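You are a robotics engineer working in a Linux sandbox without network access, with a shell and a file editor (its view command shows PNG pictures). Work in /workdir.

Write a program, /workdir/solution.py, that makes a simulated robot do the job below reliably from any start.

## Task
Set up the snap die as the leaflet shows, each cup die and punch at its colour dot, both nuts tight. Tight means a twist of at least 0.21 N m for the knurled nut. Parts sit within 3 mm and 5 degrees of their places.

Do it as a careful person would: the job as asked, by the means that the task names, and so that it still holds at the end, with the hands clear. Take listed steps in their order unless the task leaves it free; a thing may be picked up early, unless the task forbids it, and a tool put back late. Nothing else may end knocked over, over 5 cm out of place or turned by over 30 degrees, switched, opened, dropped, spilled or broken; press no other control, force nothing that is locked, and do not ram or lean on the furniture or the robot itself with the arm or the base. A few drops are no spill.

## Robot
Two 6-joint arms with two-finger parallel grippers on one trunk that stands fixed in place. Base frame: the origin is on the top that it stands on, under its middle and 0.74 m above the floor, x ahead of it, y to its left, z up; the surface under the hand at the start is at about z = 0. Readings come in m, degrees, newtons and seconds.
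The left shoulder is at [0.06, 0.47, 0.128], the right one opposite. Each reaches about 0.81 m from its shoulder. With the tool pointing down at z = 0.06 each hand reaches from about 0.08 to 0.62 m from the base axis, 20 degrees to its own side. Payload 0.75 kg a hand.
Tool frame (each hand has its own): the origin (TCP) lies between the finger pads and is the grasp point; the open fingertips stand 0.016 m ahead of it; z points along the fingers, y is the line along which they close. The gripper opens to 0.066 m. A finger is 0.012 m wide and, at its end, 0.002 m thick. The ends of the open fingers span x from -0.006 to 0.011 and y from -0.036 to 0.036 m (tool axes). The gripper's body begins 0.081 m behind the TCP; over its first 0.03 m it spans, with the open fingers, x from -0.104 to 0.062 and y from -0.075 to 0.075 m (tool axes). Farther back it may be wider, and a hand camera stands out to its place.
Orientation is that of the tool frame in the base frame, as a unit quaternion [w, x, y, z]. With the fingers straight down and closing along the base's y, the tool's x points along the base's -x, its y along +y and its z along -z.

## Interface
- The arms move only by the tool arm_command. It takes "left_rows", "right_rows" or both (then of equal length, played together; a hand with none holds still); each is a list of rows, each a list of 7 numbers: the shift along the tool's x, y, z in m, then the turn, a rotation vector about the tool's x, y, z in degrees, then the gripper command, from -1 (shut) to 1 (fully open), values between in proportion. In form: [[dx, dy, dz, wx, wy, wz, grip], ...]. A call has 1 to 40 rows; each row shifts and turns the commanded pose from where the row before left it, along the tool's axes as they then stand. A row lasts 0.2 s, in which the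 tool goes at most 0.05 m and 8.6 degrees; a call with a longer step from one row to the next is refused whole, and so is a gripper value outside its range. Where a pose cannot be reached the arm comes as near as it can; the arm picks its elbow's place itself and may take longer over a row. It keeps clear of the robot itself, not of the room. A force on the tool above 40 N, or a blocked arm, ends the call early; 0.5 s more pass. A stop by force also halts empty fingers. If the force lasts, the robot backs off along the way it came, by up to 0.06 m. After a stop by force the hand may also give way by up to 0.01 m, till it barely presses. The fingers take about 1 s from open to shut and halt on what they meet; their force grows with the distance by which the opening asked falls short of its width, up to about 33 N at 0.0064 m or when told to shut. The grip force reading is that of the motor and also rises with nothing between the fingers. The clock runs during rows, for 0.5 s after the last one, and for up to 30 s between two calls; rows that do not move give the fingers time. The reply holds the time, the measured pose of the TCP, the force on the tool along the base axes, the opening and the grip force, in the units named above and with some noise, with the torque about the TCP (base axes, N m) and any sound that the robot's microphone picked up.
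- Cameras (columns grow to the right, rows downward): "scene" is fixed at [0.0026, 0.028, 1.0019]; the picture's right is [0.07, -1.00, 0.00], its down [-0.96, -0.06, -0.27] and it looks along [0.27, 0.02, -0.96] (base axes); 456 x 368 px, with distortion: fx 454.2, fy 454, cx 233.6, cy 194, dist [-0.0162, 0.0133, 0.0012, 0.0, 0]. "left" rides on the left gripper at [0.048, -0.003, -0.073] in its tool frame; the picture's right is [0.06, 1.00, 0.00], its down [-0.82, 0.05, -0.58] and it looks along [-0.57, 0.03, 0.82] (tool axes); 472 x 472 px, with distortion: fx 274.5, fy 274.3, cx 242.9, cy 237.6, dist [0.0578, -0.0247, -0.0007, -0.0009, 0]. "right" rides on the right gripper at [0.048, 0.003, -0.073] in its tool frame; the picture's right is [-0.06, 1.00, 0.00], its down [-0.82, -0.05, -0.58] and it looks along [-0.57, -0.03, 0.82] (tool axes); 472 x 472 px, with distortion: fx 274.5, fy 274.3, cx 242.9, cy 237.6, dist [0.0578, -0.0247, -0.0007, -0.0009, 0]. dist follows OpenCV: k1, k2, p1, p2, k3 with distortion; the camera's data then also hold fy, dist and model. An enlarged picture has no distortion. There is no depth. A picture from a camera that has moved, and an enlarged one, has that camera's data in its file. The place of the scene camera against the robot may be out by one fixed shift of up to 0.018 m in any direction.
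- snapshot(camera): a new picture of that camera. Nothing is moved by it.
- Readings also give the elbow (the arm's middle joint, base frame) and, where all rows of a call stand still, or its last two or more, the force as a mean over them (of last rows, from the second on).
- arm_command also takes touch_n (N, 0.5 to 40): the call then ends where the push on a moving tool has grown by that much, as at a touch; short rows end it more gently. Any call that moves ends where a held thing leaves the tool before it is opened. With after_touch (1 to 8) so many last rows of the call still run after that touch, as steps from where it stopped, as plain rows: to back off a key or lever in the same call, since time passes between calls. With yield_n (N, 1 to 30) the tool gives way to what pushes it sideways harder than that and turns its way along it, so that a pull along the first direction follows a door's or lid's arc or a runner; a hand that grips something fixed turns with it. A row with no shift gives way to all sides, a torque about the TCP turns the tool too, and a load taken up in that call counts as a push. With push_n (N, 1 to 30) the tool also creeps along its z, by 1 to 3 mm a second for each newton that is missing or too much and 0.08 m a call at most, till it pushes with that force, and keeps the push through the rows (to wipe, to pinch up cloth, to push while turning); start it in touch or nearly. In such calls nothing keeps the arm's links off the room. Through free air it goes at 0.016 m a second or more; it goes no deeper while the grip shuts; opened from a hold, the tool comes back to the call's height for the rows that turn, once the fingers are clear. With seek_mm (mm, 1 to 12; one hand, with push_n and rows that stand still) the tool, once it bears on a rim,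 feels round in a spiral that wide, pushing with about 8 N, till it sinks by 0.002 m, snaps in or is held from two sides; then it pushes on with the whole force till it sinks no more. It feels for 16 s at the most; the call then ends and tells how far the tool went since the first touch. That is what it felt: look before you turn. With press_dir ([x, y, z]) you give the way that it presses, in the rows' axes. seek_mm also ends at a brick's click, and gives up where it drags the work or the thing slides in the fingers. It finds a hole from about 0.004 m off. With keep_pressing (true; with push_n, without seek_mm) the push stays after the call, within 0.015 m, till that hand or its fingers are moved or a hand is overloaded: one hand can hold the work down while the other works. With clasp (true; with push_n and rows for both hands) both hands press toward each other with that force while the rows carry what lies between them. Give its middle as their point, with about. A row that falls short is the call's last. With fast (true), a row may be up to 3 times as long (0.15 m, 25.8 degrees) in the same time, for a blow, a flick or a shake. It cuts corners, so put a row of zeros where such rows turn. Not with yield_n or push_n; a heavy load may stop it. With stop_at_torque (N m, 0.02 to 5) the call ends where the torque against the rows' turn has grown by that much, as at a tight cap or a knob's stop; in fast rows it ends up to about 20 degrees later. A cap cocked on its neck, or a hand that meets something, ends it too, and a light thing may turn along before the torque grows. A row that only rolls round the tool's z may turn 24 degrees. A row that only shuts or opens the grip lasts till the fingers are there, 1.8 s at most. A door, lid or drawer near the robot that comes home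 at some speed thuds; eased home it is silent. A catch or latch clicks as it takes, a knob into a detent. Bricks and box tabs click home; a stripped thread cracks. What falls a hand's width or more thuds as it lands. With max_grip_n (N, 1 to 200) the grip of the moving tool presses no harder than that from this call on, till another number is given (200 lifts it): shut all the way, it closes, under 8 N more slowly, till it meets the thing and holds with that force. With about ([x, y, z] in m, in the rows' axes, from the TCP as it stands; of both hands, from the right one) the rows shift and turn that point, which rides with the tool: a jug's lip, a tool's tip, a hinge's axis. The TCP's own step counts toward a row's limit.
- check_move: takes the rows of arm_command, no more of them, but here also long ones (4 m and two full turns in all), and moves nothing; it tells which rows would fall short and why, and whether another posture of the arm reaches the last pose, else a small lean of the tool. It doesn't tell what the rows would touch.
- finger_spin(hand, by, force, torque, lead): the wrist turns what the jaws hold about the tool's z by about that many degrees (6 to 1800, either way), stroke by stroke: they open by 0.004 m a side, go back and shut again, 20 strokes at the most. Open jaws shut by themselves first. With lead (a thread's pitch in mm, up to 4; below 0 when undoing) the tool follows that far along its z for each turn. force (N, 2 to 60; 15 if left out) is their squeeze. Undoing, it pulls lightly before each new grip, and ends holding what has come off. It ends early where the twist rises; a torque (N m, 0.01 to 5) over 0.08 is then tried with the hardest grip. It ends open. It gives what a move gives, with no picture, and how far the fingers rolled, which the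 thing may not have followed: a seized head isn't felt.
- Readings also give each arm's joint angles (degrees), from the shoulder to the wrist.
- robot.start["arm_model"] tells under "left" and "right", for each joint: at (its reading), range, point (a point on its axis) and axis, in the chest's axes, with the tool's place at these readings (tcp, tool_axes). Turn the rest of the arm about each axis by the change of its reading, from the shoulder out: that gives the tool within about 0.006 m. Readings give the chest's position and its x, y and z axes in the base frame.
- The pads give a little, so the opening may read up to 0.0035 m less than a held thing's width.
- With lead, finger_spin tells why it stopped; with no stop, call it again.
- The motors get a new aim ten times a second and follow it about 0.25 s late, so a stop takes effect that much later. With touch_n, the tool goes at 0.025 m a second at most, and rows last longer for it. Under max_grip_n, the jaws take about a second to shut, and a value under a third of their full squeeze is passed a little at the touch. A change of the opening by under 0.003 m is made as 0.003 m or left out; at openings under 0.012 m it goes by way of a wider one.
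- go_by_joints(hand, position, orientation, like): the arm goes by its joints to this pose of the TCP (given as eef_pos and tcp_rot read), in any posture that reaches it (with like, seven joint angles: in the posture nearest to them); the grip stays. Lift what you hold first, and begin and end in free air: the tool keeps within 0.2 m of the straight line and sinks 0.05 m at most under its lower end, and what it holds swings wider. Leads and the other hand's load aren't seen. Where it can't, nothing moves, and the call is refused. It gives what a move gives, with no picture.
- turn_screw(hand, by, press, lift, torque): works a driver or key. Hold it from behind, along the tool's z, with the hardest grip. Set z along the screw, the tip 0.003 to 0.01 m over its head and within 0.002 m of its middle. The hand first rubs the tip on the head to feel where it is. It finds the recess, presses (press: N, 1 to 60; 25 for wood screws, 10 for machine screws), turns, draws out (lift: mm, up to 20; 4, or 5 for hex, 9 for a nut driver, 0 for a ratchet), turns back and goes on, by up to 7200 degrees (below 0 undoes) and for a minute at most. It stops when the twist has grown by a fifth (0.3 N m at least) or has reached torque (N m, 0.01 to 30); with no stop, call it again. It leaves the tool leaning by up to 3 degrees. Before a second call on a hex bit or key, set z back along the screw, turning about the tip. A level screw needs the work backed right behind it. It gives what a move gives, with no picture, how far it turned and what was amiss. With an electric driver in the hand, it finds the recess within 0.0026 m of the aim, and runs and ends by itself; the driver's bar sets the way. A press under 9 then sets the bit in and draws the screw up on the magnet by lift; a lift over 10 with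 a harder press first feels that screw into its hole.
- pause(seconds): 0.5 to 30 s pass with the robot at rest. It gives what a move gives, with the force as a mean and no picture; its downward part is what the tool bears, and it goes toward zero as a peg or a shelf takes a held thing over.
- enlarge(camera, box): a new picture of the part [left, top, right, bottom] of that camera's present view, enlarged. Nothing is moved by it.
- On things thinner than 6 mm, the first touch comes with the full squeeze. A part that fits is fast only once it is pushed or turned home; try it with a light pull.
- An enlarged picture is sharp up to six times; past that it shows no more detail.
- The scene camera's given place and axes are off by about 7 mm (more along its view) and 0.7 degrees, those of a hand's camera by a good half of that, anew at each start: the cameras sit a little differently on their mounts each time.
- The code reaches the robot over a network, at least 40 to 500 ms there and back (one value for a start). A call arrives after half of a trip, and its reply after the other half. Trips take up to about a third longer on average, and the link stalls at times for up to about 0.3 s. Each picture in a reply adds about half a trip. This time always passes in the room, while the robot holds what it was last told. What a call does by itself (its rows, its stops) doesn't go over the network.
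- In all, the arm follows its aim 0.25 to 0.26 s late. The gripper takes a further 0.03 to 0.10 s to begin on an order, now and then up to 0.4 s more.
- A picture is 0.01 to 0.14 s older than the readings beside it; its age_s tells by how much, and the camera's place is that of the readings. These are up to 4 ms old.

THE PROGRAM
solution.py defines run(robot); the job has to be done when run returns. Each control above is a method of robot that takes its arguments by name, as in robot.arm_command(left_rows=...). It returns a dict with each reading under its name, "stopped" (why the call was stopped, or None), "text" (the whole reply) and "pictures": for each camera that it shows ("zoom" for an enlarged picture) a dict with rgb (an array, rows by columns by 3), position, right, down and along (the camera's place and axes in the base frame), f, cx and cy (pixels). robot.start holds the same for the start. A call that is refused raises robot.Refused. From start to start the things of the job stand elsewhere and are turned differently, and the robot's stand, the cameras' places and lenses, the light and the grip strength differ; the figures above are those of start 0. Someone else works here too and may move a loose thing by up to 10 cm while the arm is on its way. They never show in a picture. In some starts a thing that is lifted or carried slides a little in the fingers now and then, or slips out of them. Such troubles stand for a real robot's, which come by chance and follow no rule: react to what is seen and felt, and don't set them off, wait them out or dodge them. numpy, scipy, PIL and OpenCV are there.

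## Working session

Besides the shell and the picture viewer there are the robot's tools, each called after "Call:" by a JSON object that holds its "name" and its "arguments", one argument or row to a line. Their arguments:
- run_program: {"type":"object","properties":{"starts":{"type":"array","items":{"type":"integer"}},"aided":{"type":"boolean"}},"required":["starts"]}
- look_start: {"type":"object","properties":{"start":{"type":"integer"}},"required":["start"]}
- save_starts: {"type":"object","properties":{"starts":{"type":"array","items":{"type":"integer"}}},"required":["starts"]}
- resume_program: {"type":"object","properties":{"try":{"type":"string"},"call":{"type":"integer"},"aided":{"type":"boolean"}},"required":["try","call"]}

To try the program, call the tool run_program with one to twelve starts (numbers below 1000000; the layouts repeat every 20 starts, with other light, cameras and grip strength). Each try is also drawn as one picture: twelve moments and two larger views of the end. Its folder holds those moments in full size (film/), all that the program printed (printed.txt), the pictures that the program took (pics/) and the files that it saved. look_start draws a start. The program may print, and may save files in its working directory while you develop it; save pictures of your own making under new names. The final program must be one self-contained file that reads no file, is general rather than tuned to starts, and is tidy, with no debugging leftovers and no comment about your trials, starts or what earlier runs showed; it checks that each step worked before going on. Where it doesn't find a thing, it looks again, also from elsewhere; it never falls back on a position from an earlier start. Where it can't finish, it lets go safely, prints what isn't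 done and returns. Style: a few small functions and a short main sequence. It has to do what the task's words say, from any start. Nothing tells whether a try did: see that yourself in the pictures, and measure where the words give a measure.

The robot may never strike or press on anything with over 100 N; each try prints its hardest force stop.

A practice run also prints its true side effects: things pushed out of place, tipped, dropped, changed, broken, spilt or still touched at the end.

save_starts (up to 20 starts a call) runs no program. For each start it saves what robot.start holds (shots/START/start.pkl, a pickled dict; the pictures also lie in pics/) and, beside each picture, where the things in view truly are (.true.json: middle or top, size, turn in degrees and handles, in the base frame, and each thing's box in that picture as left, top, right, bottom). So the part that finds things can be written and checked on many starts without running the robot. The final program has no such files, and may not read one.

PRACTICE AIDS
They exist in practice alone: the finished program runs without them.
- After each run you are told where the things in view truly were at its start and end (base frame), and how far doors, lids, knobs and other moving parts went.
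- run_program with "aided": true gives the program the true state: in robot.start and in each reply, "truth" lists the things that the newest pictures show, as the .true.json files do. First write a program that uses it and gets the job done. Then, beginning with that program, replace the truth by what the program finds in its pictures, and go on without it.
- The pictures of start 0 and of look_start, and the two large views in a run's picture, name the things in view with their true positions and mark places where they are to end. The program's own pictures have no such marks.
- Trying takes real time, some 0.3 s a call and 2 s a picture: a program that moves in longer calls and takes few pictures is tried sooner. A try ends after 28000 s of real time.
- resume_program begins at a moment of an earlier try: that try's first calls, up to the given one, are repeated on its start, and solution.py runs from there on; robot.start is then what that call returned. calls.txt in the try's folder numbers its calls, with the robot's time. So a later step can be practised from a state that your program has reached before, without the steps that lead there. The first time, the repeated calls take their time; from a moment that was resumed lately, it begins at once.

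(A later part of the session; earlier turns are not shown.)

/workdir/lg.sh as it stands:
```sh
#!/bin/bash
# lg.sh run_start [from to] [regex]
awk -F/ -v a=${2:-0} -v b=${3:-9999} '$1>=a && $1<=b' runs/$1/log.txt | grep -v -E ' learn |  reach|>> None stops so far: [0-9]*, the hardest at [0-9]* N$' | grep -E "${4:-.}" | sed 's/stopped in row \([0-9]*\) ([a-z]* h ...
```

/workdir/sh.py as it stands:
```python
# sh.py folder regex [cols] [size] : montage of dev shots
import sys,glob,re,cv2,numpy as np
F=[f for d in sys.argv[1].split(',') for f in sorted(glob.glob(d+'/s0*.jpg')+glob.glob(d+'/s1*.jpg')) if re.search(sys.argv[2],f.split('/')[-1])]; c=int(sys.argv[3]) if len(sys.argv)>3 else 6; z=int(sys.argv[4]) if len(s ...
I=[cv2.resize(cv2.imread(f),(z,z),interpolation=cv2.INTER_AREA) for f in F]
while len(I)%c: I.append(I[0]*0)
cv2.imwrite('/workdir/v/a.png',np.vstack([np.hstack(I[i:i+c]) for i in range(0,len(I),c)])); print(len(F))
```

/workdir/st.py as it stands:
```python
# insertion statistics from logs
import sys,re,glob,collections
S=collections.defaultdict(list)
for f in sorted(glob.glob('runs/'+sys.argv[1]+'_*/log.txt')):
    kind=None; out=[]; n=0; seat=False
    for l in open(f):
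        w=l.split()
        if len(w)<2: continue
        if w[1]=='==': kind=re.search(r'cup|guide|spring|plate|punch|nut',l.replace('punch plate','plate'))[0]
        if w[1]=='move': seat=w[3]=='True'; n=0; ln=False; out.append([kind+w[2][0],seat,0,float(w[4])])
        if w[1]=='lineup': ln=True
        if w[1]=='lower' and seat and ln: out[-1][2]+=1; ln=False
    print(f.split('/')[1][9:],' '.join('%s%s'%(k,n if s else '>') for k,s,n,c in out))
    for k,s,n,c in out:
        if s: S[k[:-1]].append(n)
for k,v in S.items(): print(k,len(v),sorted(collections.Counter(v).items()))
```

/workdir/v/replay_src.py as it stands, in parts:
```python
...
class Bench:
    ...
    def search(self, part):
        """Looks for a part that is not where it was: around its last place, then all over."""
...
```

Call:
{"name": "run_program", "arguments": {
  "starts": [60,61,63,64,66,67,70,72,73,74,77,79],
  "aided": true
}}

```text
start 60: the program ran to its end; ended at 676 s after 273 calls; force stops 0; side effects: none; picture: runs/026_start60/film.png
truly, at the start (base frame, m): cup die middle [0.196, 0.284, 0.022], turned 152.0 degrees; snap punch middle [0.438, -0.299, 0.034], turned -167.0 degrees; cup die middle [0.192, 0.234, 0.022], turned -62.0 degrees; snap punch middle [0.464, -0.149, 0.034], turned 179.0 degrees; cup die middle [0.219, 0.358, 0.022], turned 162.0 degrees; snap punch middle [0.33, -0.186, 0.034], turned 68.0 degrees; die spring middle [0.273, 0.184, 0.032], turned 10.0 degrees; die spring middle [0.359, 0.191, 0.032], turned -164.0 degrees; edge guide middle [0.165, -0.066, 0.013], turned -61.0 degrees; punch plate middle [0.417, 0.151, 0.023], turned 82.0 degrees; knurled nut middle [0.285, -0.125, 0.016], turned -90.0 degrees; knurled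 nut middle [0.251, -0.219, 0.016], turned -54.0 degrees; die bolster middle [0.315, 0.055, 0.057], turned -90.0 degrees; snap die kit board middle [0.345, 0.055, 0.025], turned -90.0 degrees; snap die leaflet middle [0.612, 0.055, 0.133], turned -90.0 degrees
truly, at the end (base frame, m): cup die middle [0.307, 0.089, 0.033], turned 153.0 degrees; snap punch middle [0.438, -0.299, 0.034], turned -167.0 degrees; cup die middle [0.307, 0.055, 0.033], turned -63.0 degrees; snap punch middle [0.464, -0.149, 0.034], turned 179.0 degrees; cup die middle [0.307, 0.021, 0.033], turned 139.0 degrees; snap punch middle [0.33, -0.186, 0.034], turned 68.0 degrees; die spring middle [0.273, 0.184, 0.032], turned 10.0 degrees; die spring middle [0.307, 0.141, 0.054], turned -164.0 degrees; edge guide middle [0.344, 0.055, 0.038], turned -90.0 degrees; punch plate middle [0.417, 0.151, 0.023], turned 82.0 degrees; knurled nut middle [0.285, -0.125, 0.016], turned -90.0 degrees; knurled nut middle [0.251, -0.219, 0.016], turned -54.0 degrees; orange t-shirt middle [0.351, -0.468, 0.038], its own corners (two of the hem, then the upper outer ends) [[0.359, -0.548, 0.006], [0.347, -0.477, 0.005], [0.449, -0.419, 0.005], [0.275, -0.523, 0.005]], the middle of its top edge [0.375, -0.381, 0.012], 20% lying open; pressing basket middle [0.36, -0.472, 0.05], turned 0.0 degrees; die bolster middle [0.315, 0.055, 0.057], turned -90.0 degrees; snap die kit board middle [0.345, 0.055, 0.025], turned -90.0 degrees
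spring: it does not sit right
spring: it does not sit right
spring: it does not sit right
spring: it does not sit right
spring: it does not sit right
spring: it does not sit right
spring: it does not sit right
spring: it does not sit right
spring: it does not sit right
spring: it does not sit right
spring: it does not sit right
spring: it does not sit right
Stopped: the spring could not be put in its place.
Not in place: punch plate, spring, spring, red punch, yellow punch, green punch, nut, nut.

start 61: the program ran to its end; ended at 1032 s after 435 calls; force stops 0; side effects: none; picture: runs/026_start61/film.png
truly, at the start (base frame, m): cup die middle [0.211, 0.154, 0.022], turned -31.0 degrees; snap punch middle [0.356, -0.355, 0.034], turned 39.0 degrees; cup die middle [0.212, 0.114, 0.022], turned -47.0 degrees; snap punch middle [0.364, -0.183, 0.034], turned 161.0 degrees; cup die middle [0.222, 0.3, 0.022], turned 97.0 degrees; snap punch middle [0.421, -0.292, 0.034], turned -113.0 degrees; die spring middle [0.432, 0.303, 0.032], turned 38.0 degrees; die spring middle [0.39, 0.054, 0.032], turned -117.0 degrees; edge guide middle [0.164, -0.164, 0.007], turned 97.0 degrees; punch plate middle [0.457, -0.068, 0.025], turned -102.0 degrees; knurled nut middle [0.225, -0.184, 0.016], turned -170.0 degrees; knurled nut middle [0.287, -0.339, 0.016], turned 45.0 degrees; die bolster middle [0.315, -0.045, 0.057], turned -90.0 degrees; snap die kit board middle [0.345, -0.045, 0.025], turned -90.0 degrees; snap die leaflet middle [0.612, -0.045, 0.133], turned -90.0 degrees
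truly, at the end (base frame, m): cup die middle [0.307, -0.011, 0.033], turned -67.0 degrees; snap punch middle [0.307, -0.011, 0.079], turned 90.0 degrees; cup die middle [0.307, -0.045, 0.033], turned -116.0 degrees; snap punch middle [0.307, -0.045, 0.079], turned 158.0 degrees; cup die middle [0.307, -0.079, 0.033], turned -37.0 degrees; snap punch middle [0.307, -0.079, 0.079], turned -51.0 degrees; die spring middle [0.307, 0.04, 0.053], turned 58.0 degrees; die spring middle [0.306, -0.13, 0.053], turned -118.0 degrees; edge guide middle [0.344, -0.046, 0.038], turned 90.0 degrees; punch plate middle [0.307, -0.045, 0.084], turned -90.0 degrees; knurled nut middle [0.307, 0.04, 0.099], turned 162.0 degrees; knurled nut middle [0.307, -0.13, 0.099], turned -26.0 degrees; orange t-shirt middle [0.351, -0.568, 0.038], its own corners (two of the hem, then the upper outer ends) [[0.359, -0.648, 0.006], [0.347, -0.577, 0.005], [0.449, -0.519, 0.005], [0.275, -0.623, 0.005]], the middle of its top edge [0.375, -0.481, 0.012], 20% lying open; pressing basket middle [0.36, -0.572, 0.05], turned 0.0 degrees; die bolster middle [0.315, -0.045, 0.057], turned -90.0 degrees; snap die kit board middle [0.345, -0.045, 0.025], turned -90.0 degrees
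red punch: it slipped out of the fingers
The snap die is set up.

start 63: the program ran to its end; ended at 973 s after 457 calls; force stops 0; side effects: none; picture: runs/026_start63/film.png
truly, at the start (base frame, m): cup die middle [0.206, 0.211, 0.022], turned 34.0 degrees; snap punch middle [0.389, -0.411, 0.034], turned -62.0 degrees; cup die middle [0.258, 0.099, 0.022], turned -124.0 degrees; snap punch middle [0.381, -0.207, 0.034], turned -113.0 degrees; cup die middle [0.227, 0.263, 0.022], turned -138.0 degrees; snap punch middle [0.422, -0.283, 0.034], turned 95.0 degrees; die spring middle [0.452, 0.327, 0.032], turned -19.0 degrees; die spring middle [0.315, 0.24, 0.032], turned 9.0 degrees; edge guide middle [0.197, 0.015, 0.016], turned 176.0 degrees; punch plate middle [0.456, 0.045, 0.023], turned 78.0 degrees; knurled nut middle [0.217, -0.22, 0.016], turned 26.0 degrees; knurled nut middle [0.232, -0.335, 0.016], turned 50.0 degrees; die bolster middle [0.315, -0.045, 0.057], turned -90.0 degrees; snap die kit board middle [0.345, -0.045, 0.025], turned -90.0 degrees; snap die leaflet middle [0.617, -0.071, 0.133], turned -91.0 degrees
truly, at the end (base frame, m): cup die middle [0.307, -0.011, 0.033], turned -29.0 degrees; snap punch middle [0.307, -0.012, 0.079], turned -84.0 degrees; cup die middle [0.307, -0.046, 0.033], turned 165.0 degrees; snap punch middle [0.308, -0.046, 0.079], turned -117.0 degrees; cup die middle [0.307, -0.079, 0.033], turned 110.0 degrees; snap punch middle [0.308, -0.08, 0.079], turned 116.0 degrees; die spring middle [0.308, 0.04, 0.053], turned -29.0 degrees; die spring middle [0.306, -0.13, 0.053], turned -17.0 degrees; edge guide middle [0.344, -0.046, 0.038], turned -90.0 degrees; punch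 plate middle [0.307, -0.046, 0.084], turned 90.0 degrees; knurled nut middle [0.307, 0.04, 0.099], turned -99.0 degrees; knurled nut middle [0.307, -0.13, 0.099], turned 22.0 degrees; orange t-shirt middle [0.351, -0.568, 0.038], its own corners (two of the hem, then the upper outer ends) [[0.359, -0.648, 0.006], [0.347, -0.577, 0.005], [0.449, -0.519, 0.005], [0.275, -0.623, 0.005]], the middle of its top edge [0.375, -0.481, 0.012], 20% lying open; pressing basket middle [0.36, -0.572, 0.05], turned 0.0 degrees; die bolster middle [0.315, -0.045, 0.057], turned -90.0 degrees; snap die kit board middle [0.345, -0.045, 0.025], turned -90.0 degrees
The snap die is set up.

start 64: the program ran to its end; ended at 911 s after 424 calls; force stops 0; side effects: none; picture: runs/026_start64/film.png
truly, at the start (base frame, m): cup die middle [0.214, 0.171, 0.022], turned 11.0 degrees; snap punch middle [0.358, -0.358, 0.034], turned 135.0 degrees; cup die middle [0.166, 0.118, 0.013], turned 103.0 degrees; cup die middle [0.194, 0.234, 0.022], turned 31.0 degrees; snap punch middle [0.446, -0.301, 0.034], turned -42.0 degrees; die spring middle [0.348, 0.333, 0.032], turned -164.0 degrees; die spring middle [0.374, 0.116, 0.032], turned 21.0 degrees; edge guide middle [0.222, -0.128, 0.016], turned -122.0 degrees; punch plate middle [0.42, -0.013, 0.024], turned 70.0 degrees; knurled nut middle [0.297, -0.274, 0.016], turned -1.0 degrees; knurled nut middle [0.275, -0.336, 0.016], turned -58.0 degrees; die bolster middle [0.315, -0.045, 0.057], turned -90.0 degrees; snap die kit board middle [0.345, -0.045, 0.025], turned -90.0 degrees; snap die leaflet middle [0.614, -0.093, 0.133], turned -90.0 degrees
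truly, at the end (base frame, m): cup die middle [0.306, -0.011, 0.033], turned 13.0 degrees; snap punch middle [0.307, -0.011, 0.079], turned -177.0 degrees; cup die middle [0.307, -0.045, 0.033], turned 101.0 degrees; snap punch middle [0.307, -0.045, 0.079], turned 114.0 degrees; cup die middle [0.307, -0.079, 0.033], turned -91.0 degrees; snap punch middle [0.307, -0.079, 0.079], turned -43.0 degrees; die spring middle [0.307, 0.04, 0.053], turned 175.0 degrees; die spring middle [0.306, -0.13, 0.053], turned 21.0 degrees; edge guide middle [0.344, -0.045, 0.038], turned -90.0 degrees; punch plate middle [0.307, -0.045, 0.084], turned 90.0 degrees; knurled nut middle [0.307, 0.04, 0.099], turned -108.0 degrees; knurled nut middle [0.307, -0.13, 0.099], turned -117.0 degrees; orange t-shirt middle [0.351, -0.568, 0.038], its own corners (two of the hem, then the upper outer ends) [[0.359, -0.648, 0.006], [0.347, -0.577, 0.005], [0.449, -0.519, 0.005], [0.275, -0.623, 0.005]], the middle of its top edge [0.375, -0.481, 0.012], 20% lying open; pressing basket middle [0.36, -0.572, 0.05], turned 0.0 degrees; die bolster middle [0.315, -0.045, 0.057], turned -90.0 degrees; snap die kit board middle [0.345, -0.045, 0.025], turned -90.0 degrees
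green cup die: it is not where it was
The snap die is set up.

start 66: the program ran to its end; ended at 1157 s after 467 calls; force stops 0; side effects: none; picture: runs/026_start66/film.png
truly, at the start (base frame, m): cup die middle [0.285, 0.18, 0.024], turned -90.0 degrees; snap punch middle [0.312, -0.338, 0.034], turned 119.0 degrees; cup die middle [0.175, 0.165, 0.013], turned -43.0 degrees; snap punch middle [0.323, -0.221, 0.034], turned -179.0 degrees; cup die middle [0.255, 0.224, 0.022], turned 83.0 degrees; snap punch middle [0.456, -0.307, 0.034], turned -73.0 degrees; die spring middle [0.473, 0.278, 0.032], turned 90.0 degrees; die spring middle [0.379, 0.051, 0.032], turned -95.0 degrees; edge guide middle [0.172, 0.009, 0.013], turned -119.0 degrees; punch plate middle [0.435, -0.045, 0.025], turned -90.0 degrees; knurled nut middle [0.255, -0.246, 0.016], turned 31.0 degrees; knurled nut middle [0.285, -0.295, 0.016], turned -90.0 degrees; die bolster middle [0.315, -0.045, 0.057], turned -90.0 degrees; snap die kit board middle [0.345, -0.045, 0.025], turned -90.0 degrees; snap die leaflet middle [0.62, -0.066, 0.133], turned -89.0 degrees
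truly, at the end (base frame, m): cup die middle [0.307, -0.011, 0.033], turned -70.0 degrees; snap punch middle [0.306, -0.01, 0.079], turned 131.0 degrees; cup die middle [0.307, -0.045, 0.033], turned -66.0 degrees; snap punch middle [0.307, -0.045, 0.079], turned -144.0 degrees; cup die middle [0.307, -0.079, 0.033], turned 20.0 degrees; snap punch middle [0.307, -0.078, 0.079], turned -71.0 degrees; die spring middle [0.307, 0.04, 0.053], turned 110.0 degrees; edge guide middle [0.344, -0.045, 0.038], turned -90.0 degrees; punch plate middle [0.307, -0.045, 0.084], turned -90.0 degrees; knurled nut middle [0.307, 0.04, 0.099], turned -43.0 degrees; knurled nut middle [0.307, -0.13, 0.099], turned -155.0 degrees; orange t-shirt middle [0.351, -0.568, 0.038], its own corners (two of the hem, then the upper outer ends) [[0.359, -0.648, 0.006], [0.347, -0.577, 0.005], [0.449, -0.519, 0.005], [0.275, -0.623, 0.005]], the middle of its top edge [0.375, -0.481, 0.012], 20% lying open; pressing basket middle [0.36, -0.572, 0.05], turned 0.0 degrees; die bolster middle [0.315, -0.045, 0.057], turned -90.0 degrees; snap die kit board middle [0.345, -0.045, 0.025], turned -90.0 degrees
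The snap die is set up.

start 67: the program ran to its end; ended at 1050 s after 479 calls; force stops 0; side effects: none; picture: runs/026_start67/film.png
truly, at the start (base frame, m): cup die middle [0.172, 0.197, 0.013], turned 1.0 degrees; snap punch middle [0.328, -0.347, 0.034], turned 138.0 degrees; cup die middle [0.206, 0.114, 0.022], turned -25.0 degrees; snap punch middle [0.413, -0.187, 0.034], turned -135.0 degrees; cup die middle [0.235, 0.308, 0.022], turned -146.0 degrees; snap punch middle [0.461, -0.287, 0.034], turned 4.0 degrees; die spring middle [0.42, 0.2, 0.032], turned -26.0 degrees; die spring middle [0.321, 0.197, 0.032], turned -37.0 degrees; edge guide middle [0.188, -0.07, 0.016], turned 14.0 degrees; punch plate middle [0.435, -0.045, 0.025], turned -90.0 degrees; knurled nut middle [0.243, -0.226, 0.016], turned -173.0 degrees; knurled nut middle [0.255, -0.287, 0.016], turned -112.0 degrees; die bolster middle [0.315, -0.045, 0.057], turned -90.0 degrees; snap die kit board middle [0.345, -0.045, 0.025], turned -90.0 degrees; snap die leaflet middle [0.618, -0.061, 0.133], turned -91.0 degrees
truly, at the end (base frame, m): cup die middle [0.307, -0.011, 0.033], turned -79.0 degrees; snap punch middle [0.307, -0.01, 0.079], turned 87.0 degrees; cup die middle [0.307, -0.045, 0.033], turned -105.0 degrees; snap punch middle [0.307, -0.044, 0.079], turned -116.0 degrees; cup die middle [0.307, -0.079, 0.033], turned 81.0 degrees; snap punch middle [0.307, -0.079, 0.079], turned -8.0 degrees; die spring middle [0.307, 0.04, 0.053], turned -39.0 degrees; die spring middle [0.306, -0.13, 0.053], turned -61.0 degrees; edge guide middle [0.344, -0.045, 0.038], turned 90.0 degrees; punch plate middle [0.307, -0.045, 0.084], turned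 -90.0 degrees; knurled nut middle [0.307, 0.04, 0.099], turned 70.0 degrees; knurled nut middle [0.307, -0.13, 0.099], turned -178.0 degrees; orange t-shirt middle [0.351, -0.568, 0.038], its own corners (two of the hem, then the upper outer ends) [[0.359, -0.648, 0.006], [0.347, -0.577, 0.005], [0.449, -0.519, 0.005], [0.275, -0.623, 0.005]], the middle of its top edge [0.375, -0.481, 0.012], 20% lying open; pressing basket middle [0.36, -0.572, 0.05], turned 0.0 degrees; die bolster middle [0.315, -0.045, 0.057], turned -90.0 degrees; snap die kit board middle [0.345, -0.045, 0.025], turned -90.0 degrees
yellow punch: it slipped out of the fingers
The snap die is set up.

start 70: the program ran to its end; ended at 1016 s after 437 calls; force stops 0; side effects: none; picture: runs/026_start70/film.png
truly, at the start (base frame, m): cup die middle [0.175, 0.226, 0.013], turned -177.0 degrees; snap punch middle [0.333, -0.341, 0.034], turned 3.0 degrees; cup die middle [0.244, 0.145, 0.022], turned -23.0 degrees; snap punch middle [0.444, -0.202, 0.034], turned 26.0 degrees; cup die middle [0.221, 0.295, 0.022], turned -20.0 degrees; snap punch middle [0.429, -0.274, 0.034], turned -67.0 degrees; die spring middle [0.415, 0.324, 0.032], turned -169.0 degrees; die spring middle [0.331, 0.14, 0.032], turned -34.0 degrees; edge guide middle [0.164, -0.165, 0.012], turned 119.0 degrees; punch plate middle [0.427, 0.126, 0.017], turned 110.0 degrees; knurled nut middle [0.238, -0.219, 0.016], turned -149.0 degrees; knurled nut middle [0.257, -0.271, 0.016], turned 60.0 degrees; die bolster middle [0.315, -0.045, 0.057], turned -90.0 degrees; snap die kit board middle [0.345, -0.045, 0.025], turned -90.0 degrees; snap die leaflet middle [0.616, -0.07, 0.133], turned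 -91.0 degrees
truly, at the end (base frame, m): cup die middle [0.307, -0.012, 0.033], turned 75.0 degrees; snap punch middle [0.307, -0.012, 0.079], turned 9.0 degrees; cup die middle [0.307, -0.046, 0.033], turned -124.0 degrees; snap punch middle [0.307, -0.045, 0.079], turned 15.0 degrees; cup die middle [0.307, -0.079, 0.033], turned -139.0 degrees; snap punch middle [0.307, -0.079, 0.079], turned -46.0 degrees; die spring middle [0.307, 0.04, 0.053], turned -175.0 degrees; die spring middle [0.306, -0.13, 0.053], turned -47.0 degrees; edge guide middle [0.344, -0.045, 0.038], turned 90.0 degrees; punch plate middle [0.307, -0.046, 0.084], turned 90.0 degrees; knurled nut middle [0.307, 0.04, 0.099], turned 92.0 degrees; knurled nut middle [0.307, -0.13, 0.099], turned -16.0 degrees; orange t-shirt middle [0.351, -0.568, 0.038], its own corners (two of the hem, then the upper outer ends) [[0.359, -0.648, 0.006], [0.347, -0.577, 0.005], [0.449, -0.519, 0.005], [0.275, -0.623, 0.005]], the middle of its top edge [0.375, -0.481, 0.012], 20% lying open; pressing basket middle [0.36, -0.572, 0.05], turned 0.0 degrees; die bolster middle [0.315, -0.045, 0.057], turned -90.0 degrees; snap die kit board middle [0.345, -0.045, 0.025], turned -90.0 degrees
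The snap die is set up.

start 72: the program ran to its end; ended at 1078 s after 501 calls; force stops 0; side effects: none; picture: runs/026_start72/film.png
truly, at the start (base frame, m): cup die middle [0.197, 0.17, 0.022], turned 20.0 degrees; snap punch middle [0.344, -0.36, 0.034], turned -10.0 degrees; cup die middle [0.254, 0.122, 0.022], turned 170.0 degrees; snap punch middle [0.43, -0.198, 0.034], turned 64.0 degrees; cup die middle [0.274, 0.28, 0.022], turned 119.0 degrees; snap punch middle [0.312, -0.28, 0.034], turned 18.0 degrees; die spring middle [0.325, 0.336, 0.032], turned 36.0 degrees; die spring middle [0.401, 0.154, 0.032], turned -123.0 degrees; edge guide middle [0.176, -0.185, 0.015], turned -40.0 degrees; punch plate middle [0.435, 0.009, 0.025], turned 85.0 degrees; knurled nut middle [0.285, -0.225, 0.016], turned -90.0 degrees; knurled nut middle [0.256, -0.33, 0.016], turned 173.0 degrees; die bolster middle [0.315, -0.045, 0.057], turned -90.0 degrees; snap die kit board middle [0.345, -0.045, 0.025], turned -90.0 degrees; snap die leaflet middle [0.612, -0.045, 0.133], turned -90.0 degrees
truly, at the end (base frame, m): cup die middle [0.306, -0.01, 0.033], turned 18.0 degrees; snap punch middle [0.307, -0.01, 0.079], turned -77.0 degrees; cup die middle [0.307, -0.044, 0.033], turned 107.0 degrees; snap punch middle [0.307, -0.045, 0.079], turned 74.0 degrees; cup die middle [0.307, -0.079, 0.033], turned -177.0 degrees; snap punch middle [0.306, -0.079, 0.079], turned 17.0 degrees; die spring middle [0.306, 0.04, 0.053], turned 44.0 degrees; die spring middle [0.307, -0.129, 0.053], turned -150.0 degrees; edge guide middle [0.344, -0.045, 0.038], turned 91.0 degrees; punch plate middle [0.307, -0.045, 0.084], turned 90.0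 degrees; knurled nut middle [0.307, 0.04, 0.099], turned 164.0 degrees; knurled nut middle [0.307, -0.13, 0.099], turned 105.0 degrees; orange t-shirt middle [0.351, -0.568, 0.038], its own corners (two of the hem, then the upper outer ends) [[0.359, -0.648, 0.006], [0.347, -0.577, 0.005], [0.449, -0.519, 0.005], [0.275, -0.623, 0.005]], the middle of its top edge [0.375, -0.481, 0.012], 20% lying open; pressing basket middle [0.36, -0.572, 0.05], turned 0.0 degrees; die bolster middle [0.315, -0.045, 0.057], turned -90.0 degrees; snap die kit board middle [0.345, -0.045, 0.025], turned -90.0 degrees
The snap die is set up.

start 73: the program ran to its end; ended at 1061 s after 464 calls; force stops 0; side effects: none; picture: runs/026_start73/film.png
truly, at the start (base frame, m): cup die middle [0.178, 0.185, 0.013], turned -116.0 degrees; cup die middle [0.247, 0.12, 0.022], turned 101.0 degrees; snap punch middle [0.334, -0.25, 0.034], turned 95.0 degrees; cup die middle [0.206, 0.233, 0.022], turned -69.0 degrees; snap punch middle [0.357, -0.325, 0.034], turned 140.0 degrees; die spring middle [0.475, 0.178, 0.032], turned 176.0 degrees; die spring middle [0.333, 0.24, 0.032], turned -81.0 degrees; edge guide middle [0.191, -0.077, 0.016], turned -69.0 degrees; punch plate middle [0.447, 0.029, 0.024], turned -110.0 degrees; knurled nut middle [0.206, -0.236, 0.016], turned 141.0 degrees; knurled nut middle [0.247, -0.305, 0.016], turned -173.0 degrees; die bolster middle [0.315, -0.045, 0.057], turned -90.0 degrees; snap die kit board middle [0.345, -0.045, 0.025], turned -90.0 degrees; snap die leaflet middle [0.618, -0.029, 0.133], turned -88.0 degrees
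truly, at the end (base frame, m): cup die middle [0.307, -0.011, 0.033], turned -126.0 degrees; snap punch middle [0.307, -0.011, 0.079], turned 86.0 degrees; cup die middle [0.307, -0.045, 0.033], turned 50.0 degrees; snap punch middle [0.306, -0.045, 0.079], turned 85.0 degrees; cup die middle [0.307, -0.079, 0.033], turned -69.0 degrees; snap punch middle [0.307, -0.079, 0.079], turned 99.0 degrees; die spring middle [0.306, -0.13, 0.053], turned 147.0 degrees; die spring middle [0.307, 0.04, 0.053], turned -104.0 degrees; edge guide middle [0.344, -0.045, 0.038], turned -90.0 degrees; punch plate middle [0.307, -0.045, 0.084], turned -90.0 degrees; knurled nut middle [0.307, 0.04, 0.099], turned 87.0 degrees; knurled nut middle [0.307, -0.13, 0.099], turned 106.0 degrees; orange t-shirt middle [0.351, -0.568, 0.038], its own corners (two of the hem, then the upper outer ends) [[0.359, -0.648, 0.006], [0.347, -0.577, 0.005], [0.449, -0.519, 0.005], [0.275, -0.623, 0.005]], the middle of its top edge [0.375, -0.481, 0.012], 20% lying open; pressing basket middle [0.36, -0.572, 0.05], turned 0.0 degrees; die bolster middle [0.315, -0.045, 0.057], turned -90.0 degrees; snap die kit board middle [0.345, -0.045, 0.025], turned -90.0 degrees
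The snap die is set up.

start 74: the program ran to its end; ended at 1170 s after 491 calls; force stops 0; side effects: none; picture: runs/026_start74/film.png
truly, at the start (base frame, m): cup die middle [0.239, 0.22, 0.022], turned -115.0 degrees; snap punch middle [0.343, -0.335, 0.034], turned 20.0 degrees; cup die middle [0.141, 0.104, 0.013], turned 44.0 degrees; snap punch middle [0.436, -0.183, 0.034], turned -71.0 degrees; cup die middle [0.249, 0.301, 0.022], turned 28.0 degrees; snap punch middle [0.44, -0.267, 0.034], turned -150.0 degrees; die spring middle [0.477, 0.25, 0.032], turned -153.0 degrees; die spring middle [0.329, 0.175, 0.032], turned -76.0 degrees; punch plate middle [0.435, -0.045, 0.025], turned -90.0 degrees; knurled nut middle [0.284, -0.244, 0.016], turned 139.0 degrees; knurled nut middle [0.285, -0.295, 0.016], turned -90.0 degrees; die bolster middle [0.315, -0.045, 0.057], turned -90.0 degrees; snap die kit board middle [0.345, -0.045, 0.025], turned -90.0 degrees; snap die leaflet middle [0.612, -0.045, 0.133], turned -90.0 degrees
truly, at the end (base frame, m): cup die middle [0.307, -0.011, 0.033], turned 165.0 degrees; snap punch middle [0.307, -0.011, 0.079], turned 121.0 degrees; cup die middle [0.307, -0.045, 0.033], turned 12.0 degrees; snap punch middle [0.307, -0.045, 0.079], turned -82.0 degrees; cup die middle [0.307, -0.079, 0.033], turned -103.0 degrees; snap punch middle [0.306, -0.079, 0.079], turned -148.0 degrees; die spring middle [0.307, 0.04, 0.053], turned -151.0 degrees; die spring middle [0.307, -0.13, 0.053], turned -127.0 degrees; edge guide middle [0.344, -0.045, 0.038], turned -90.0 degrees; punch plate middle [0.307, -0.045, 0.084], turned -90.0 degrees; knurled nut middle [0.307, 0.04, 0.099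], turned 77.0 degrees; knurled nut middle [0.307, -0.13, 0.099], turned -158.0 degrees; orange t-shirt middle [0.351, -0.568, 0.038], its own corners (two of the hem, then the upper outer ends) [[0.359, -0.648, 0.006], [0.347, -0.577, 0.005], [0.449, -0.519, 0.005], [0.275, -0.623, 0.005]], the middle of its top edge [0.375, -0.481, 0.012], 20% lying open; pressing basket middle [0.36, -0.572, 0.05], turned 0.0 degrees; die bolster middle [0.315, -0.045, 0.057], turned -90.0 degrees; snap die kit board middle [0.345, -0.045, 0.025], turned -90.0 degrees
The snap die is set up.

start 77: the program ran to its end; ended at 1080 s after 455 calls; force stops 0; side effects: none; picture: runs/026_start77/film.png
truly, at the start (base frame, m): cup die middle [0.158, 0.116, 0.013], turned 93.0 degrees; snap punch middle [0.307, -0.39, 0.034], turned 85.0 degrees; cup die middle [0.208, 0.092, 0.022], turned 95.0 degrees; snap punch middle [0.309, -0.209, 0.034], turned -84.0 degrees; cup die middle [0.197, 0.233, 0.022], turned 28.0 degrees; snap punch middle [0.355, -0.339, 0.034], turned 116.0 degrees; die spring middle [0.459, 0.271, 0.032], turned -43.0 degrees; die spring middle [0.366, 0.133, 0.032], turned 115.0 degrees; edge guide middle [0.145, -0.007, 0.007], turned 106.0 degrees; punch plate middle [0.427, -0.063, 0.025], turned 103.0 degrees; knurled nut middle [0.221, -0.174, 0.016], turned -47.0 degrees; knurled nut middle [0.187, -0.316, 0.016], turned -49.0 degrees; die bolster middle [0.315, -0.045, 0.057], turned -90.0 degrees; snap die kit board middle [0.345, -0.045, 0.025], turned -90.0 degrees; snap die leaflet middle [0.621, -0.123, 0.133], turned -89.0 degrees
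truly, at the end (base frame, m): cup die middle [0.306, -0.011, 0.033], turned 43.0 degrees; snap punch middle [0.306, -0.011, 0.079], turned 62.0 degrees; cup die middle [0.306, -0.045, 0.033], turned 177.0 degrees; snap punch middle [0.306, -0.045, 0.079], turned -67.0 degrees; cup die middle [0.307, -0.079, 0.033], turned -74.0 degrees; snap punch middle [0.306, -0.079, 0.079], turned 157.0 degrees; die spring middle [0.308, 0.04, 0.053], turned -30.0 degrees; die spring middle [0.306, -0.13, 0.053], turned 75.0 degrees; edge guide middle [0.343, -0.045, 0.038], turned 90.0 degrees; punch plate middle [0.306, -0.045, 0.084], turned 90.0 degrees; knurled nut middle [0.307, 0.04, 0.099], turned -104.0 degrees; knurled nut middle [0.307, -0.13, 0.099], turned -68.0 degrees; orange t-shirt middle [0.351, -0.568, 0.038], its own corners (two of the hem, then the upper outer ends) [[0.359, -0.648, 0.006], [0.347, -0.577, 0.005], [0.449, -0.519, 0.005], [0.275, -0.623, 0.005]], the middle of its top edge [0.375, -0.481, 0.012], 20% lying open; pressing basket middle [0.36, -0.572, 0.05], turned 0.0 degrees; die bolster middle [0.315, -0.045, 0.057], turned -90.0 degrees; snap die kit board middle [0.345, -0.045, 0.025], turned -90.0 degrees
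The snap die is set up.

start 79: the program ran to its end; ended at 944 s after 439 calls; force stops 0; side effects: none; picture: runs/026_start79/film.png
truly, at the start (base frame, m): cup die middle [0.228, 0.136, 0.022], turned 124.0 degrees; snap punch middle [0.347, -0.373, 0.034], turned 134.0 degrees; cup die middle [0.175, 0.097, 0.013], turned -34.0 degrees; snap punch middle [0.333, -0.18, 0.034], turned 69.0 degrees; cup die middle [0.204, 0.196, 0.022], turned -33.0 degrees; snap punch middle [0.331, -0.279, 0.034], turned 116.0 degrees; die spring middle [0.314, 0.324, 0.032], turned -85.0 degrees; die spring middle [0.354, 0.112, 0.032], turned -4.0 degrees; edge guide middle [0.186, -0.134, 0.016], turned 177.0 degrees; punch plate middle [0.414, 0.006, 0.025], turned -79.0 degrees; knurled nut middle [0.279, -0.206, 0.016], turned -94.0 degrees; knurled nut middle [0.198, -0.268, 0.016], turned -115.0 degrees; die bolster middle [0.315, -0.045, 0.057], turned -90.0 degrees; snap die kit board middle [0.345, -0.045, 0.025], turned -90.0 degrees; snap die leaflet middle [0.616, -0.044, 0.133], turned -89.0 degrees
truly, at the end (base frame, m): cup die middle [0.307, -0.011, 0.033], turned 112.0 degrees; snap punch middle [0.307, -0.011, 0.079], turned 62.0 degrees; cup die middle [0.307, -0.045, 0.033], turned -55.0 degrees; snap punch middle [0.307, -0.045, 0.079], turned 65.0 degrees; cup die middle [0.307, -0.079, 0.033], turned -106.0 degrees; snap punch middle [0.308, -0.078, 0.079], turned 115.0 degrees; die spring middle [0.307, 0.04, 0.053], turned -59.0 degrees; die spring middle [0.307, -0.13, 0.053], turned -25.0 degrees; edge guide middle [0.344, -0.045, 0.038], turned -90.0 degrees; punch plate middle [0.307, -0.044, 0.084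], turned -90.0 degrees; knurled nut middle [0.307, 0.04, 0.099], turned -123.0 degrees; knurled nut middle [0.307, -0.13, 0.099], turned -176.0 degrees; orange t-shirt middle [0.351, -0.568, 0.038], its own corners (two of the hem, then the upper outer ends) [[0.359, -0.648, 0.006], [0.348, -0.576, 0.005], [0.449, -0.519, 0.005], [0.275, -0.623, 0.005]], the middle of its top edge [0.375, -0.48, 0.012], 20% lying open; pressing basket middle [0.36, -0.572, 0.05], turned 0.0 degrees; die bolster middle [0.315, -0.045, 0.057], turned -90.0 degrees; snap die kit board middle [0.345, -0.045, 0.025], turned -90.0 degrees
The snap die is set up.
```

```bash
cd /workdir; W=130 ./lg.sh 026_start60 120 190 '==|lower|seated|TROU|inspect|die ' | head -24; python sh.py runs/026_start60 's01[3-7].*seated' 6 230; python st.py 026 | tail -6; python jolt.py 'runs/026_*' | grep -B1 '^  '
```

```text
120/322 inspect 0.83 0.74 E(1.2 0 -2.1) t9:10
131/352 die 0.54 59.69 [0.1 0.1 0.5 0 0 -0.1]
133/355 die 0.59 66.37 [0.5 0.1 0.2 0 0 -0.2]
134/357 lower True [29.2 0.3 30.0] [0.5 0.8 -1.7]
138/363 die 0.56 91.42 [0.2 0 0 0 0 -0.1]
138/363 seated 0.79 0.88 [0.6 0.1 -0.6 -0.1 0.4 0] E(-0.8 0 0) t0:0
138/363 == spring [44.7 136.3 31.8]
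141/370 inspect 0.79 0.73 E(0 0.3 -0.4) t0:0
149/386 die 0.68 131.10 [0.1 0.3 -0.4 0 0 -0.1]
151/389 die 0.67 136.27 [0.4 0.2 -0.3 0 0 0]
152/393 lower False [-7.9 86.5 33.1] [0.2 -0.6 4.0]
156/399 die 0.62 209.60 [0.3 0 0.2 0 0 0]
156/399 seated 0.50 0.72 [-0.2 0.3 4.0 -0.6 -0.2 0] E(0.3 -1.0 -0.3) t0:0
158/403 die 0.56 49.57 [0.2 -0.3 0.7 0 0 0.2]
158/403 seated 0.58 0.72 [0.2 0.3 -1.1 -0.2 -0.7 0] E(0 -1.3 0.2) t0:0
160/410 die 0.63 62.74 [0.2 -0.2 -0.6 0 0 0]
160/410 seated 0.53 0.71 [0 0 5.0 -0.6 0.3 0] E(0.1 -1.2 -1.1) t0:0
162/414 die 0.68 243.75 [0 0.3 -0.1 0 0 -0.1]
162/414 seated 0.61 0.70 [-0.1 0.3 -2.4 -0.8 -0.6 0] E(0.1 -0.7 -0.6) t0:0
162/414 TROUBLE it does not sit right
162/414 == spring [-8.3 85.9 51.0]
164/419 inspect 0.78 0.71 E(0.1 1.1 -0.3) t0:0
166/422 die 0.64 229.47 [-0.2 -0.3 0.3 0 0 -0.1]
166/422 seated 0.48 0.70 [-0.4 0.1 3.0 -0.2 -0.3 0] E(-0.1 -1.3 -0.2) t0:0
11
cup 36 [(1, 30), (2, 4), (3, 2)]
guide 12 [(1, 12)]
spring 23 [(1, 23)]
plate 11 [(1, 11)]
punch 35 [(0, 2), (1, 31), (2, 2)]
nut 22 [(1, 19), (2, 2), (3, 1)]
```

View /workdir/v/a.png

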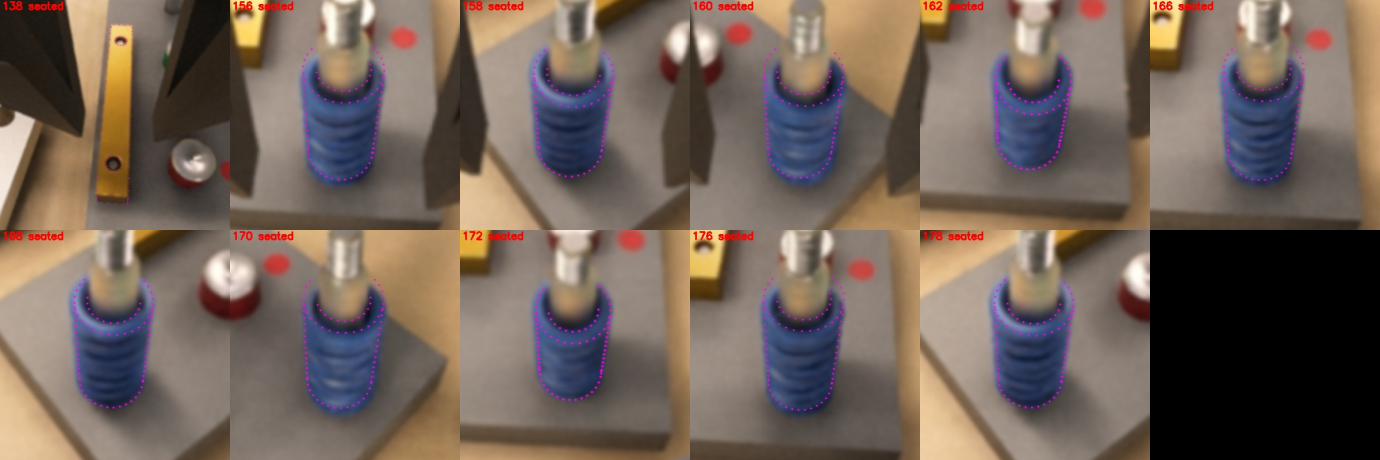

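```bash
cd /workdir && python - <<'E'
import re,glob,numpy as np,collections
np.set_printoptions(precision=2,suppress=True,linewidth=200)
D=collections.defaultdict(list)
for d in sorted(glob.glob('runs/02[36]_*')):
    kind=None
    for l in open(d+'/log.txt'):
        if ' == ' in l: kind=l.split('== ')[1].split(' [')[0].replace('red ','').replace('green ','').replace('yellow ','')
        if ' seated ' in l and not(d.endswith('60') and int(l.split('/')[0])>163):
            m=re.search(r'seated (\S+) (\S+) \[([^\]]*)\] E\(([^)]*)\) t\d+:(\d+)',l)
            if m and abs(float(m[4].split()[2]))<2.5 and int(m[5])<4: D[kind].append([float(m[1])+float(m[2]),*map(float,m[3].split()[:3])])
for k,v in D.items():
    v=np.array(v); print(k,len(v),'evidence',np.sort(v[:,0])[:4],'z low',np.sort(v[:,3])[:3],'z high',np.sort(v[:,3])[-5:],'xy',np.hypot(v[:,1],v[:,2]).max().round(1))
E
for s in 61 67; do n=$(grep -a -m1 'slipped' runs/026_start$s/log.txt | cut -d/ -f1); W=140 ./lg.sh 026_start$s $((n-12)) $((n+22)) 'move|grasp|lifted|TROU|>>|==|inspect|find|inhand' | head -12; done
```

```text
cup die 70 evidence [1.26 1.28 1.29 1.31] z low [-0.9 -0.9 -0.8] z high [1.1 1.3 2.2 2.4 3.5] xy 0.5
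edge guide 22 evidence [1.55 1.58 1.59 1.61] z low [-1.4 -1.4 -1.3] z high [-0.6 -0.5 -0.4 -0.3 -0.3] xy 1.1
spring 51 evidence [1.08 1.13 1.2  1.2 ] z low [-2.4 -1.9 -1.6] z high [3.6 4.  5.  5.4 6.7] xy 0.6
punch plate 20 evidence [1.07 1.17 1.18 1.22] z low [-1.9 -1.5 -1.4] z high [0.6 0.6 0.7 0.9 1.2] xy 1.2
punch 56 evidence [1.31 1.32 1.36 1.37] z low [-1.3 -0.7 -0.6] z high [1.2 1.2 1.5 1.6 1.9] xy 0.3
nut 48 evidence [0.73 0.8  0.84 0.87] z low [-1.9 -1.7 -1.3] z high [0.9 1.  1.1 1.3 1.7] xy 0.6
232/591 == red punch [41.7 -310.5 55.9]
234/600 inspect 0.83 0.77 E(-0.1 -0.3 0.2) t0:0
234/600 move right True 0.48 [42.3 -310.3 64.2] [-0.1 0 -1.0] [-7.1 35.3 112.8] [-0.1 0 -1.0]
238/611 grasp [0.2 0.1 -1.0 0 0.1 0.2]
240/614   >> row5: the held thing left the tool row5: the held thing left the tool
240/614 lifted 0.00 [8.5 0 55.3]
240/614 TROUBLE it slipped out of the fingers
247/632 find red punch 0.77 E(5.6 -0.9 -2.3) t8:0
247/632 == red punch [44.0 -311.8 51.4]
249/641 inspect 0.73 0.67 E(0.2 0.1 0.3) t0:0
249/641 move right True 0.48 [42.6 -310.9 64.2] [-0.1 0 -1.0] [-7.1 35.3 112.8] [-0.1 0 -1.0]
253/652 grasp [-0.9 -0.2 -1.1 0.1 -0.1 0.2]
239/573 == yellow punch [98.1 -141.5 54.0]
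241/580 inspect 0.91 0.85 E(-0.1 0 -0.1) t0:0
241/580 move right True 0.33 [96.8 -139.2 62.9] [0 0 -1.0] [-10.0 2.4 114.0] [0 0 -1.0]
246/592 grasp [0.1 0.4 -1.4 0.3 0 0.2]
248/595 lifted 21.00 [2.5 0 55.4]
249/596   >> row4: the held thing left the tool row4: the held thing left the tool
249/596 TROUBLE it slipped out of the fingers
255/616 find yellow punch 0.80 E(-0.6 0.2 0.7) t0:0
255/616 == yellow punch [96.6 -140.9 54.6]
257/623 inspect 0.82 0.76 E(0 0 -0.1) t0:0
257/623 move right True 0.33 [94.7 -139.0 62.9] [0 0 -1.0] [-10.9 1.1 114.0] [0 0 -1.0]
261/633 grasp [0.2 -0.8 -0.4 0.2 0.1 0.1]
```

```bash
cd /workdir && for d in runs/026_*; do grep -a -E ' twist | stroke .* False| stroke ' $d/log.txt | awk '/stroke/{n++; last=$3" y"$(NF-1); next} {s=$0; sub(/^[^[]*/,"",s); sub(/\] \[.*nut/,"]",s); gsub(/\.0/,"",s); printf "%d strokes, last %s %s; ", n, last, s; n=0} END{print ""}' | sed 's/yy/y/g' | cut -c1-260; done
```

```text
8 strokes, last 171.50 y162 [0 1 14 28 52] y162 z99; 8 strokes, last 156.74 y-26 [0 36] y-26 z99; 
8 strokes, last 146.99 y-99 [0 20 14 10 6 0 20 37] y-99 z99; 8 strokes, last 141.36 y22 [0 12 -3 8 14 25 36] y22 z99; 
8 strokes, last 163.93 y-108 [0 38] y-108 z99; 8 strokes, last 148.37 y-116 [0 5 10 25 37] y-117 z99; 
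8 strokes, last 91.37 y-43 [0 32 49] y-43 z99; 8 strokes, last 153.06 y-156 [0 6 -2 19 32 39] y-155 z99; 
8 strokes, last 166.41 y70 [0 40] y70 z99; 8 strokes, last 145.00 y-159 [0 6 8 11 17 14 10 7 16 26 25 32 43] y-178 z99; 
8 strokes, last 146.78 y91 [0 8 1 20 36] y92 z99; 8 strokes, last 155.09 y-16 [0 21 16 11 8 0 24 35 47] y-16 z99; 
8 strokes, last 99.37 y164 [0 -2 12 23 42] y164 z99; 8 strokes, last 149.25 y127 [0 8 8 9 16 16 24 26 15 10 6 2 30 33] y109 z99; 0 strokes, last 149.25 y127 [0 5 5 25 33 43] y105 z99; 
9 strokes, last 109.70 y86 [0 38] y87 z99; 8 strokes, last 154.37 y124 [0 9 10 17 26 30 33 32 27 21] y107 z99; 0 strokes, last 154.37 y124 [0 11 12 26 37] y106 z99; 
8 strokes, last 106.31 y78 [0 26 26 15 15 0 17 27 52] y77 z99; 8 strokes, last 144.15 y-158 [0 21 17 9 -1 13 25 46] y-158 z99; 
8 strokes, last 119.49 y-104 [0 27 22 21 15 11 11 2 29 37] y-104 z99; 8 strokes, last 86.23 y-63 [0 31 22] y-64 z99; 0 strokes, last 86.23 y-63 [0 34 39] y-68 z99; 
8 strokes, last 212.30 y-123 [0 -1 5 23 37] y-123 z99; 8 strokes, last 204.06 y-176 [0 28 24 25 20 16 12 7 6 -2 7 23 38] y-176 z99; 
```

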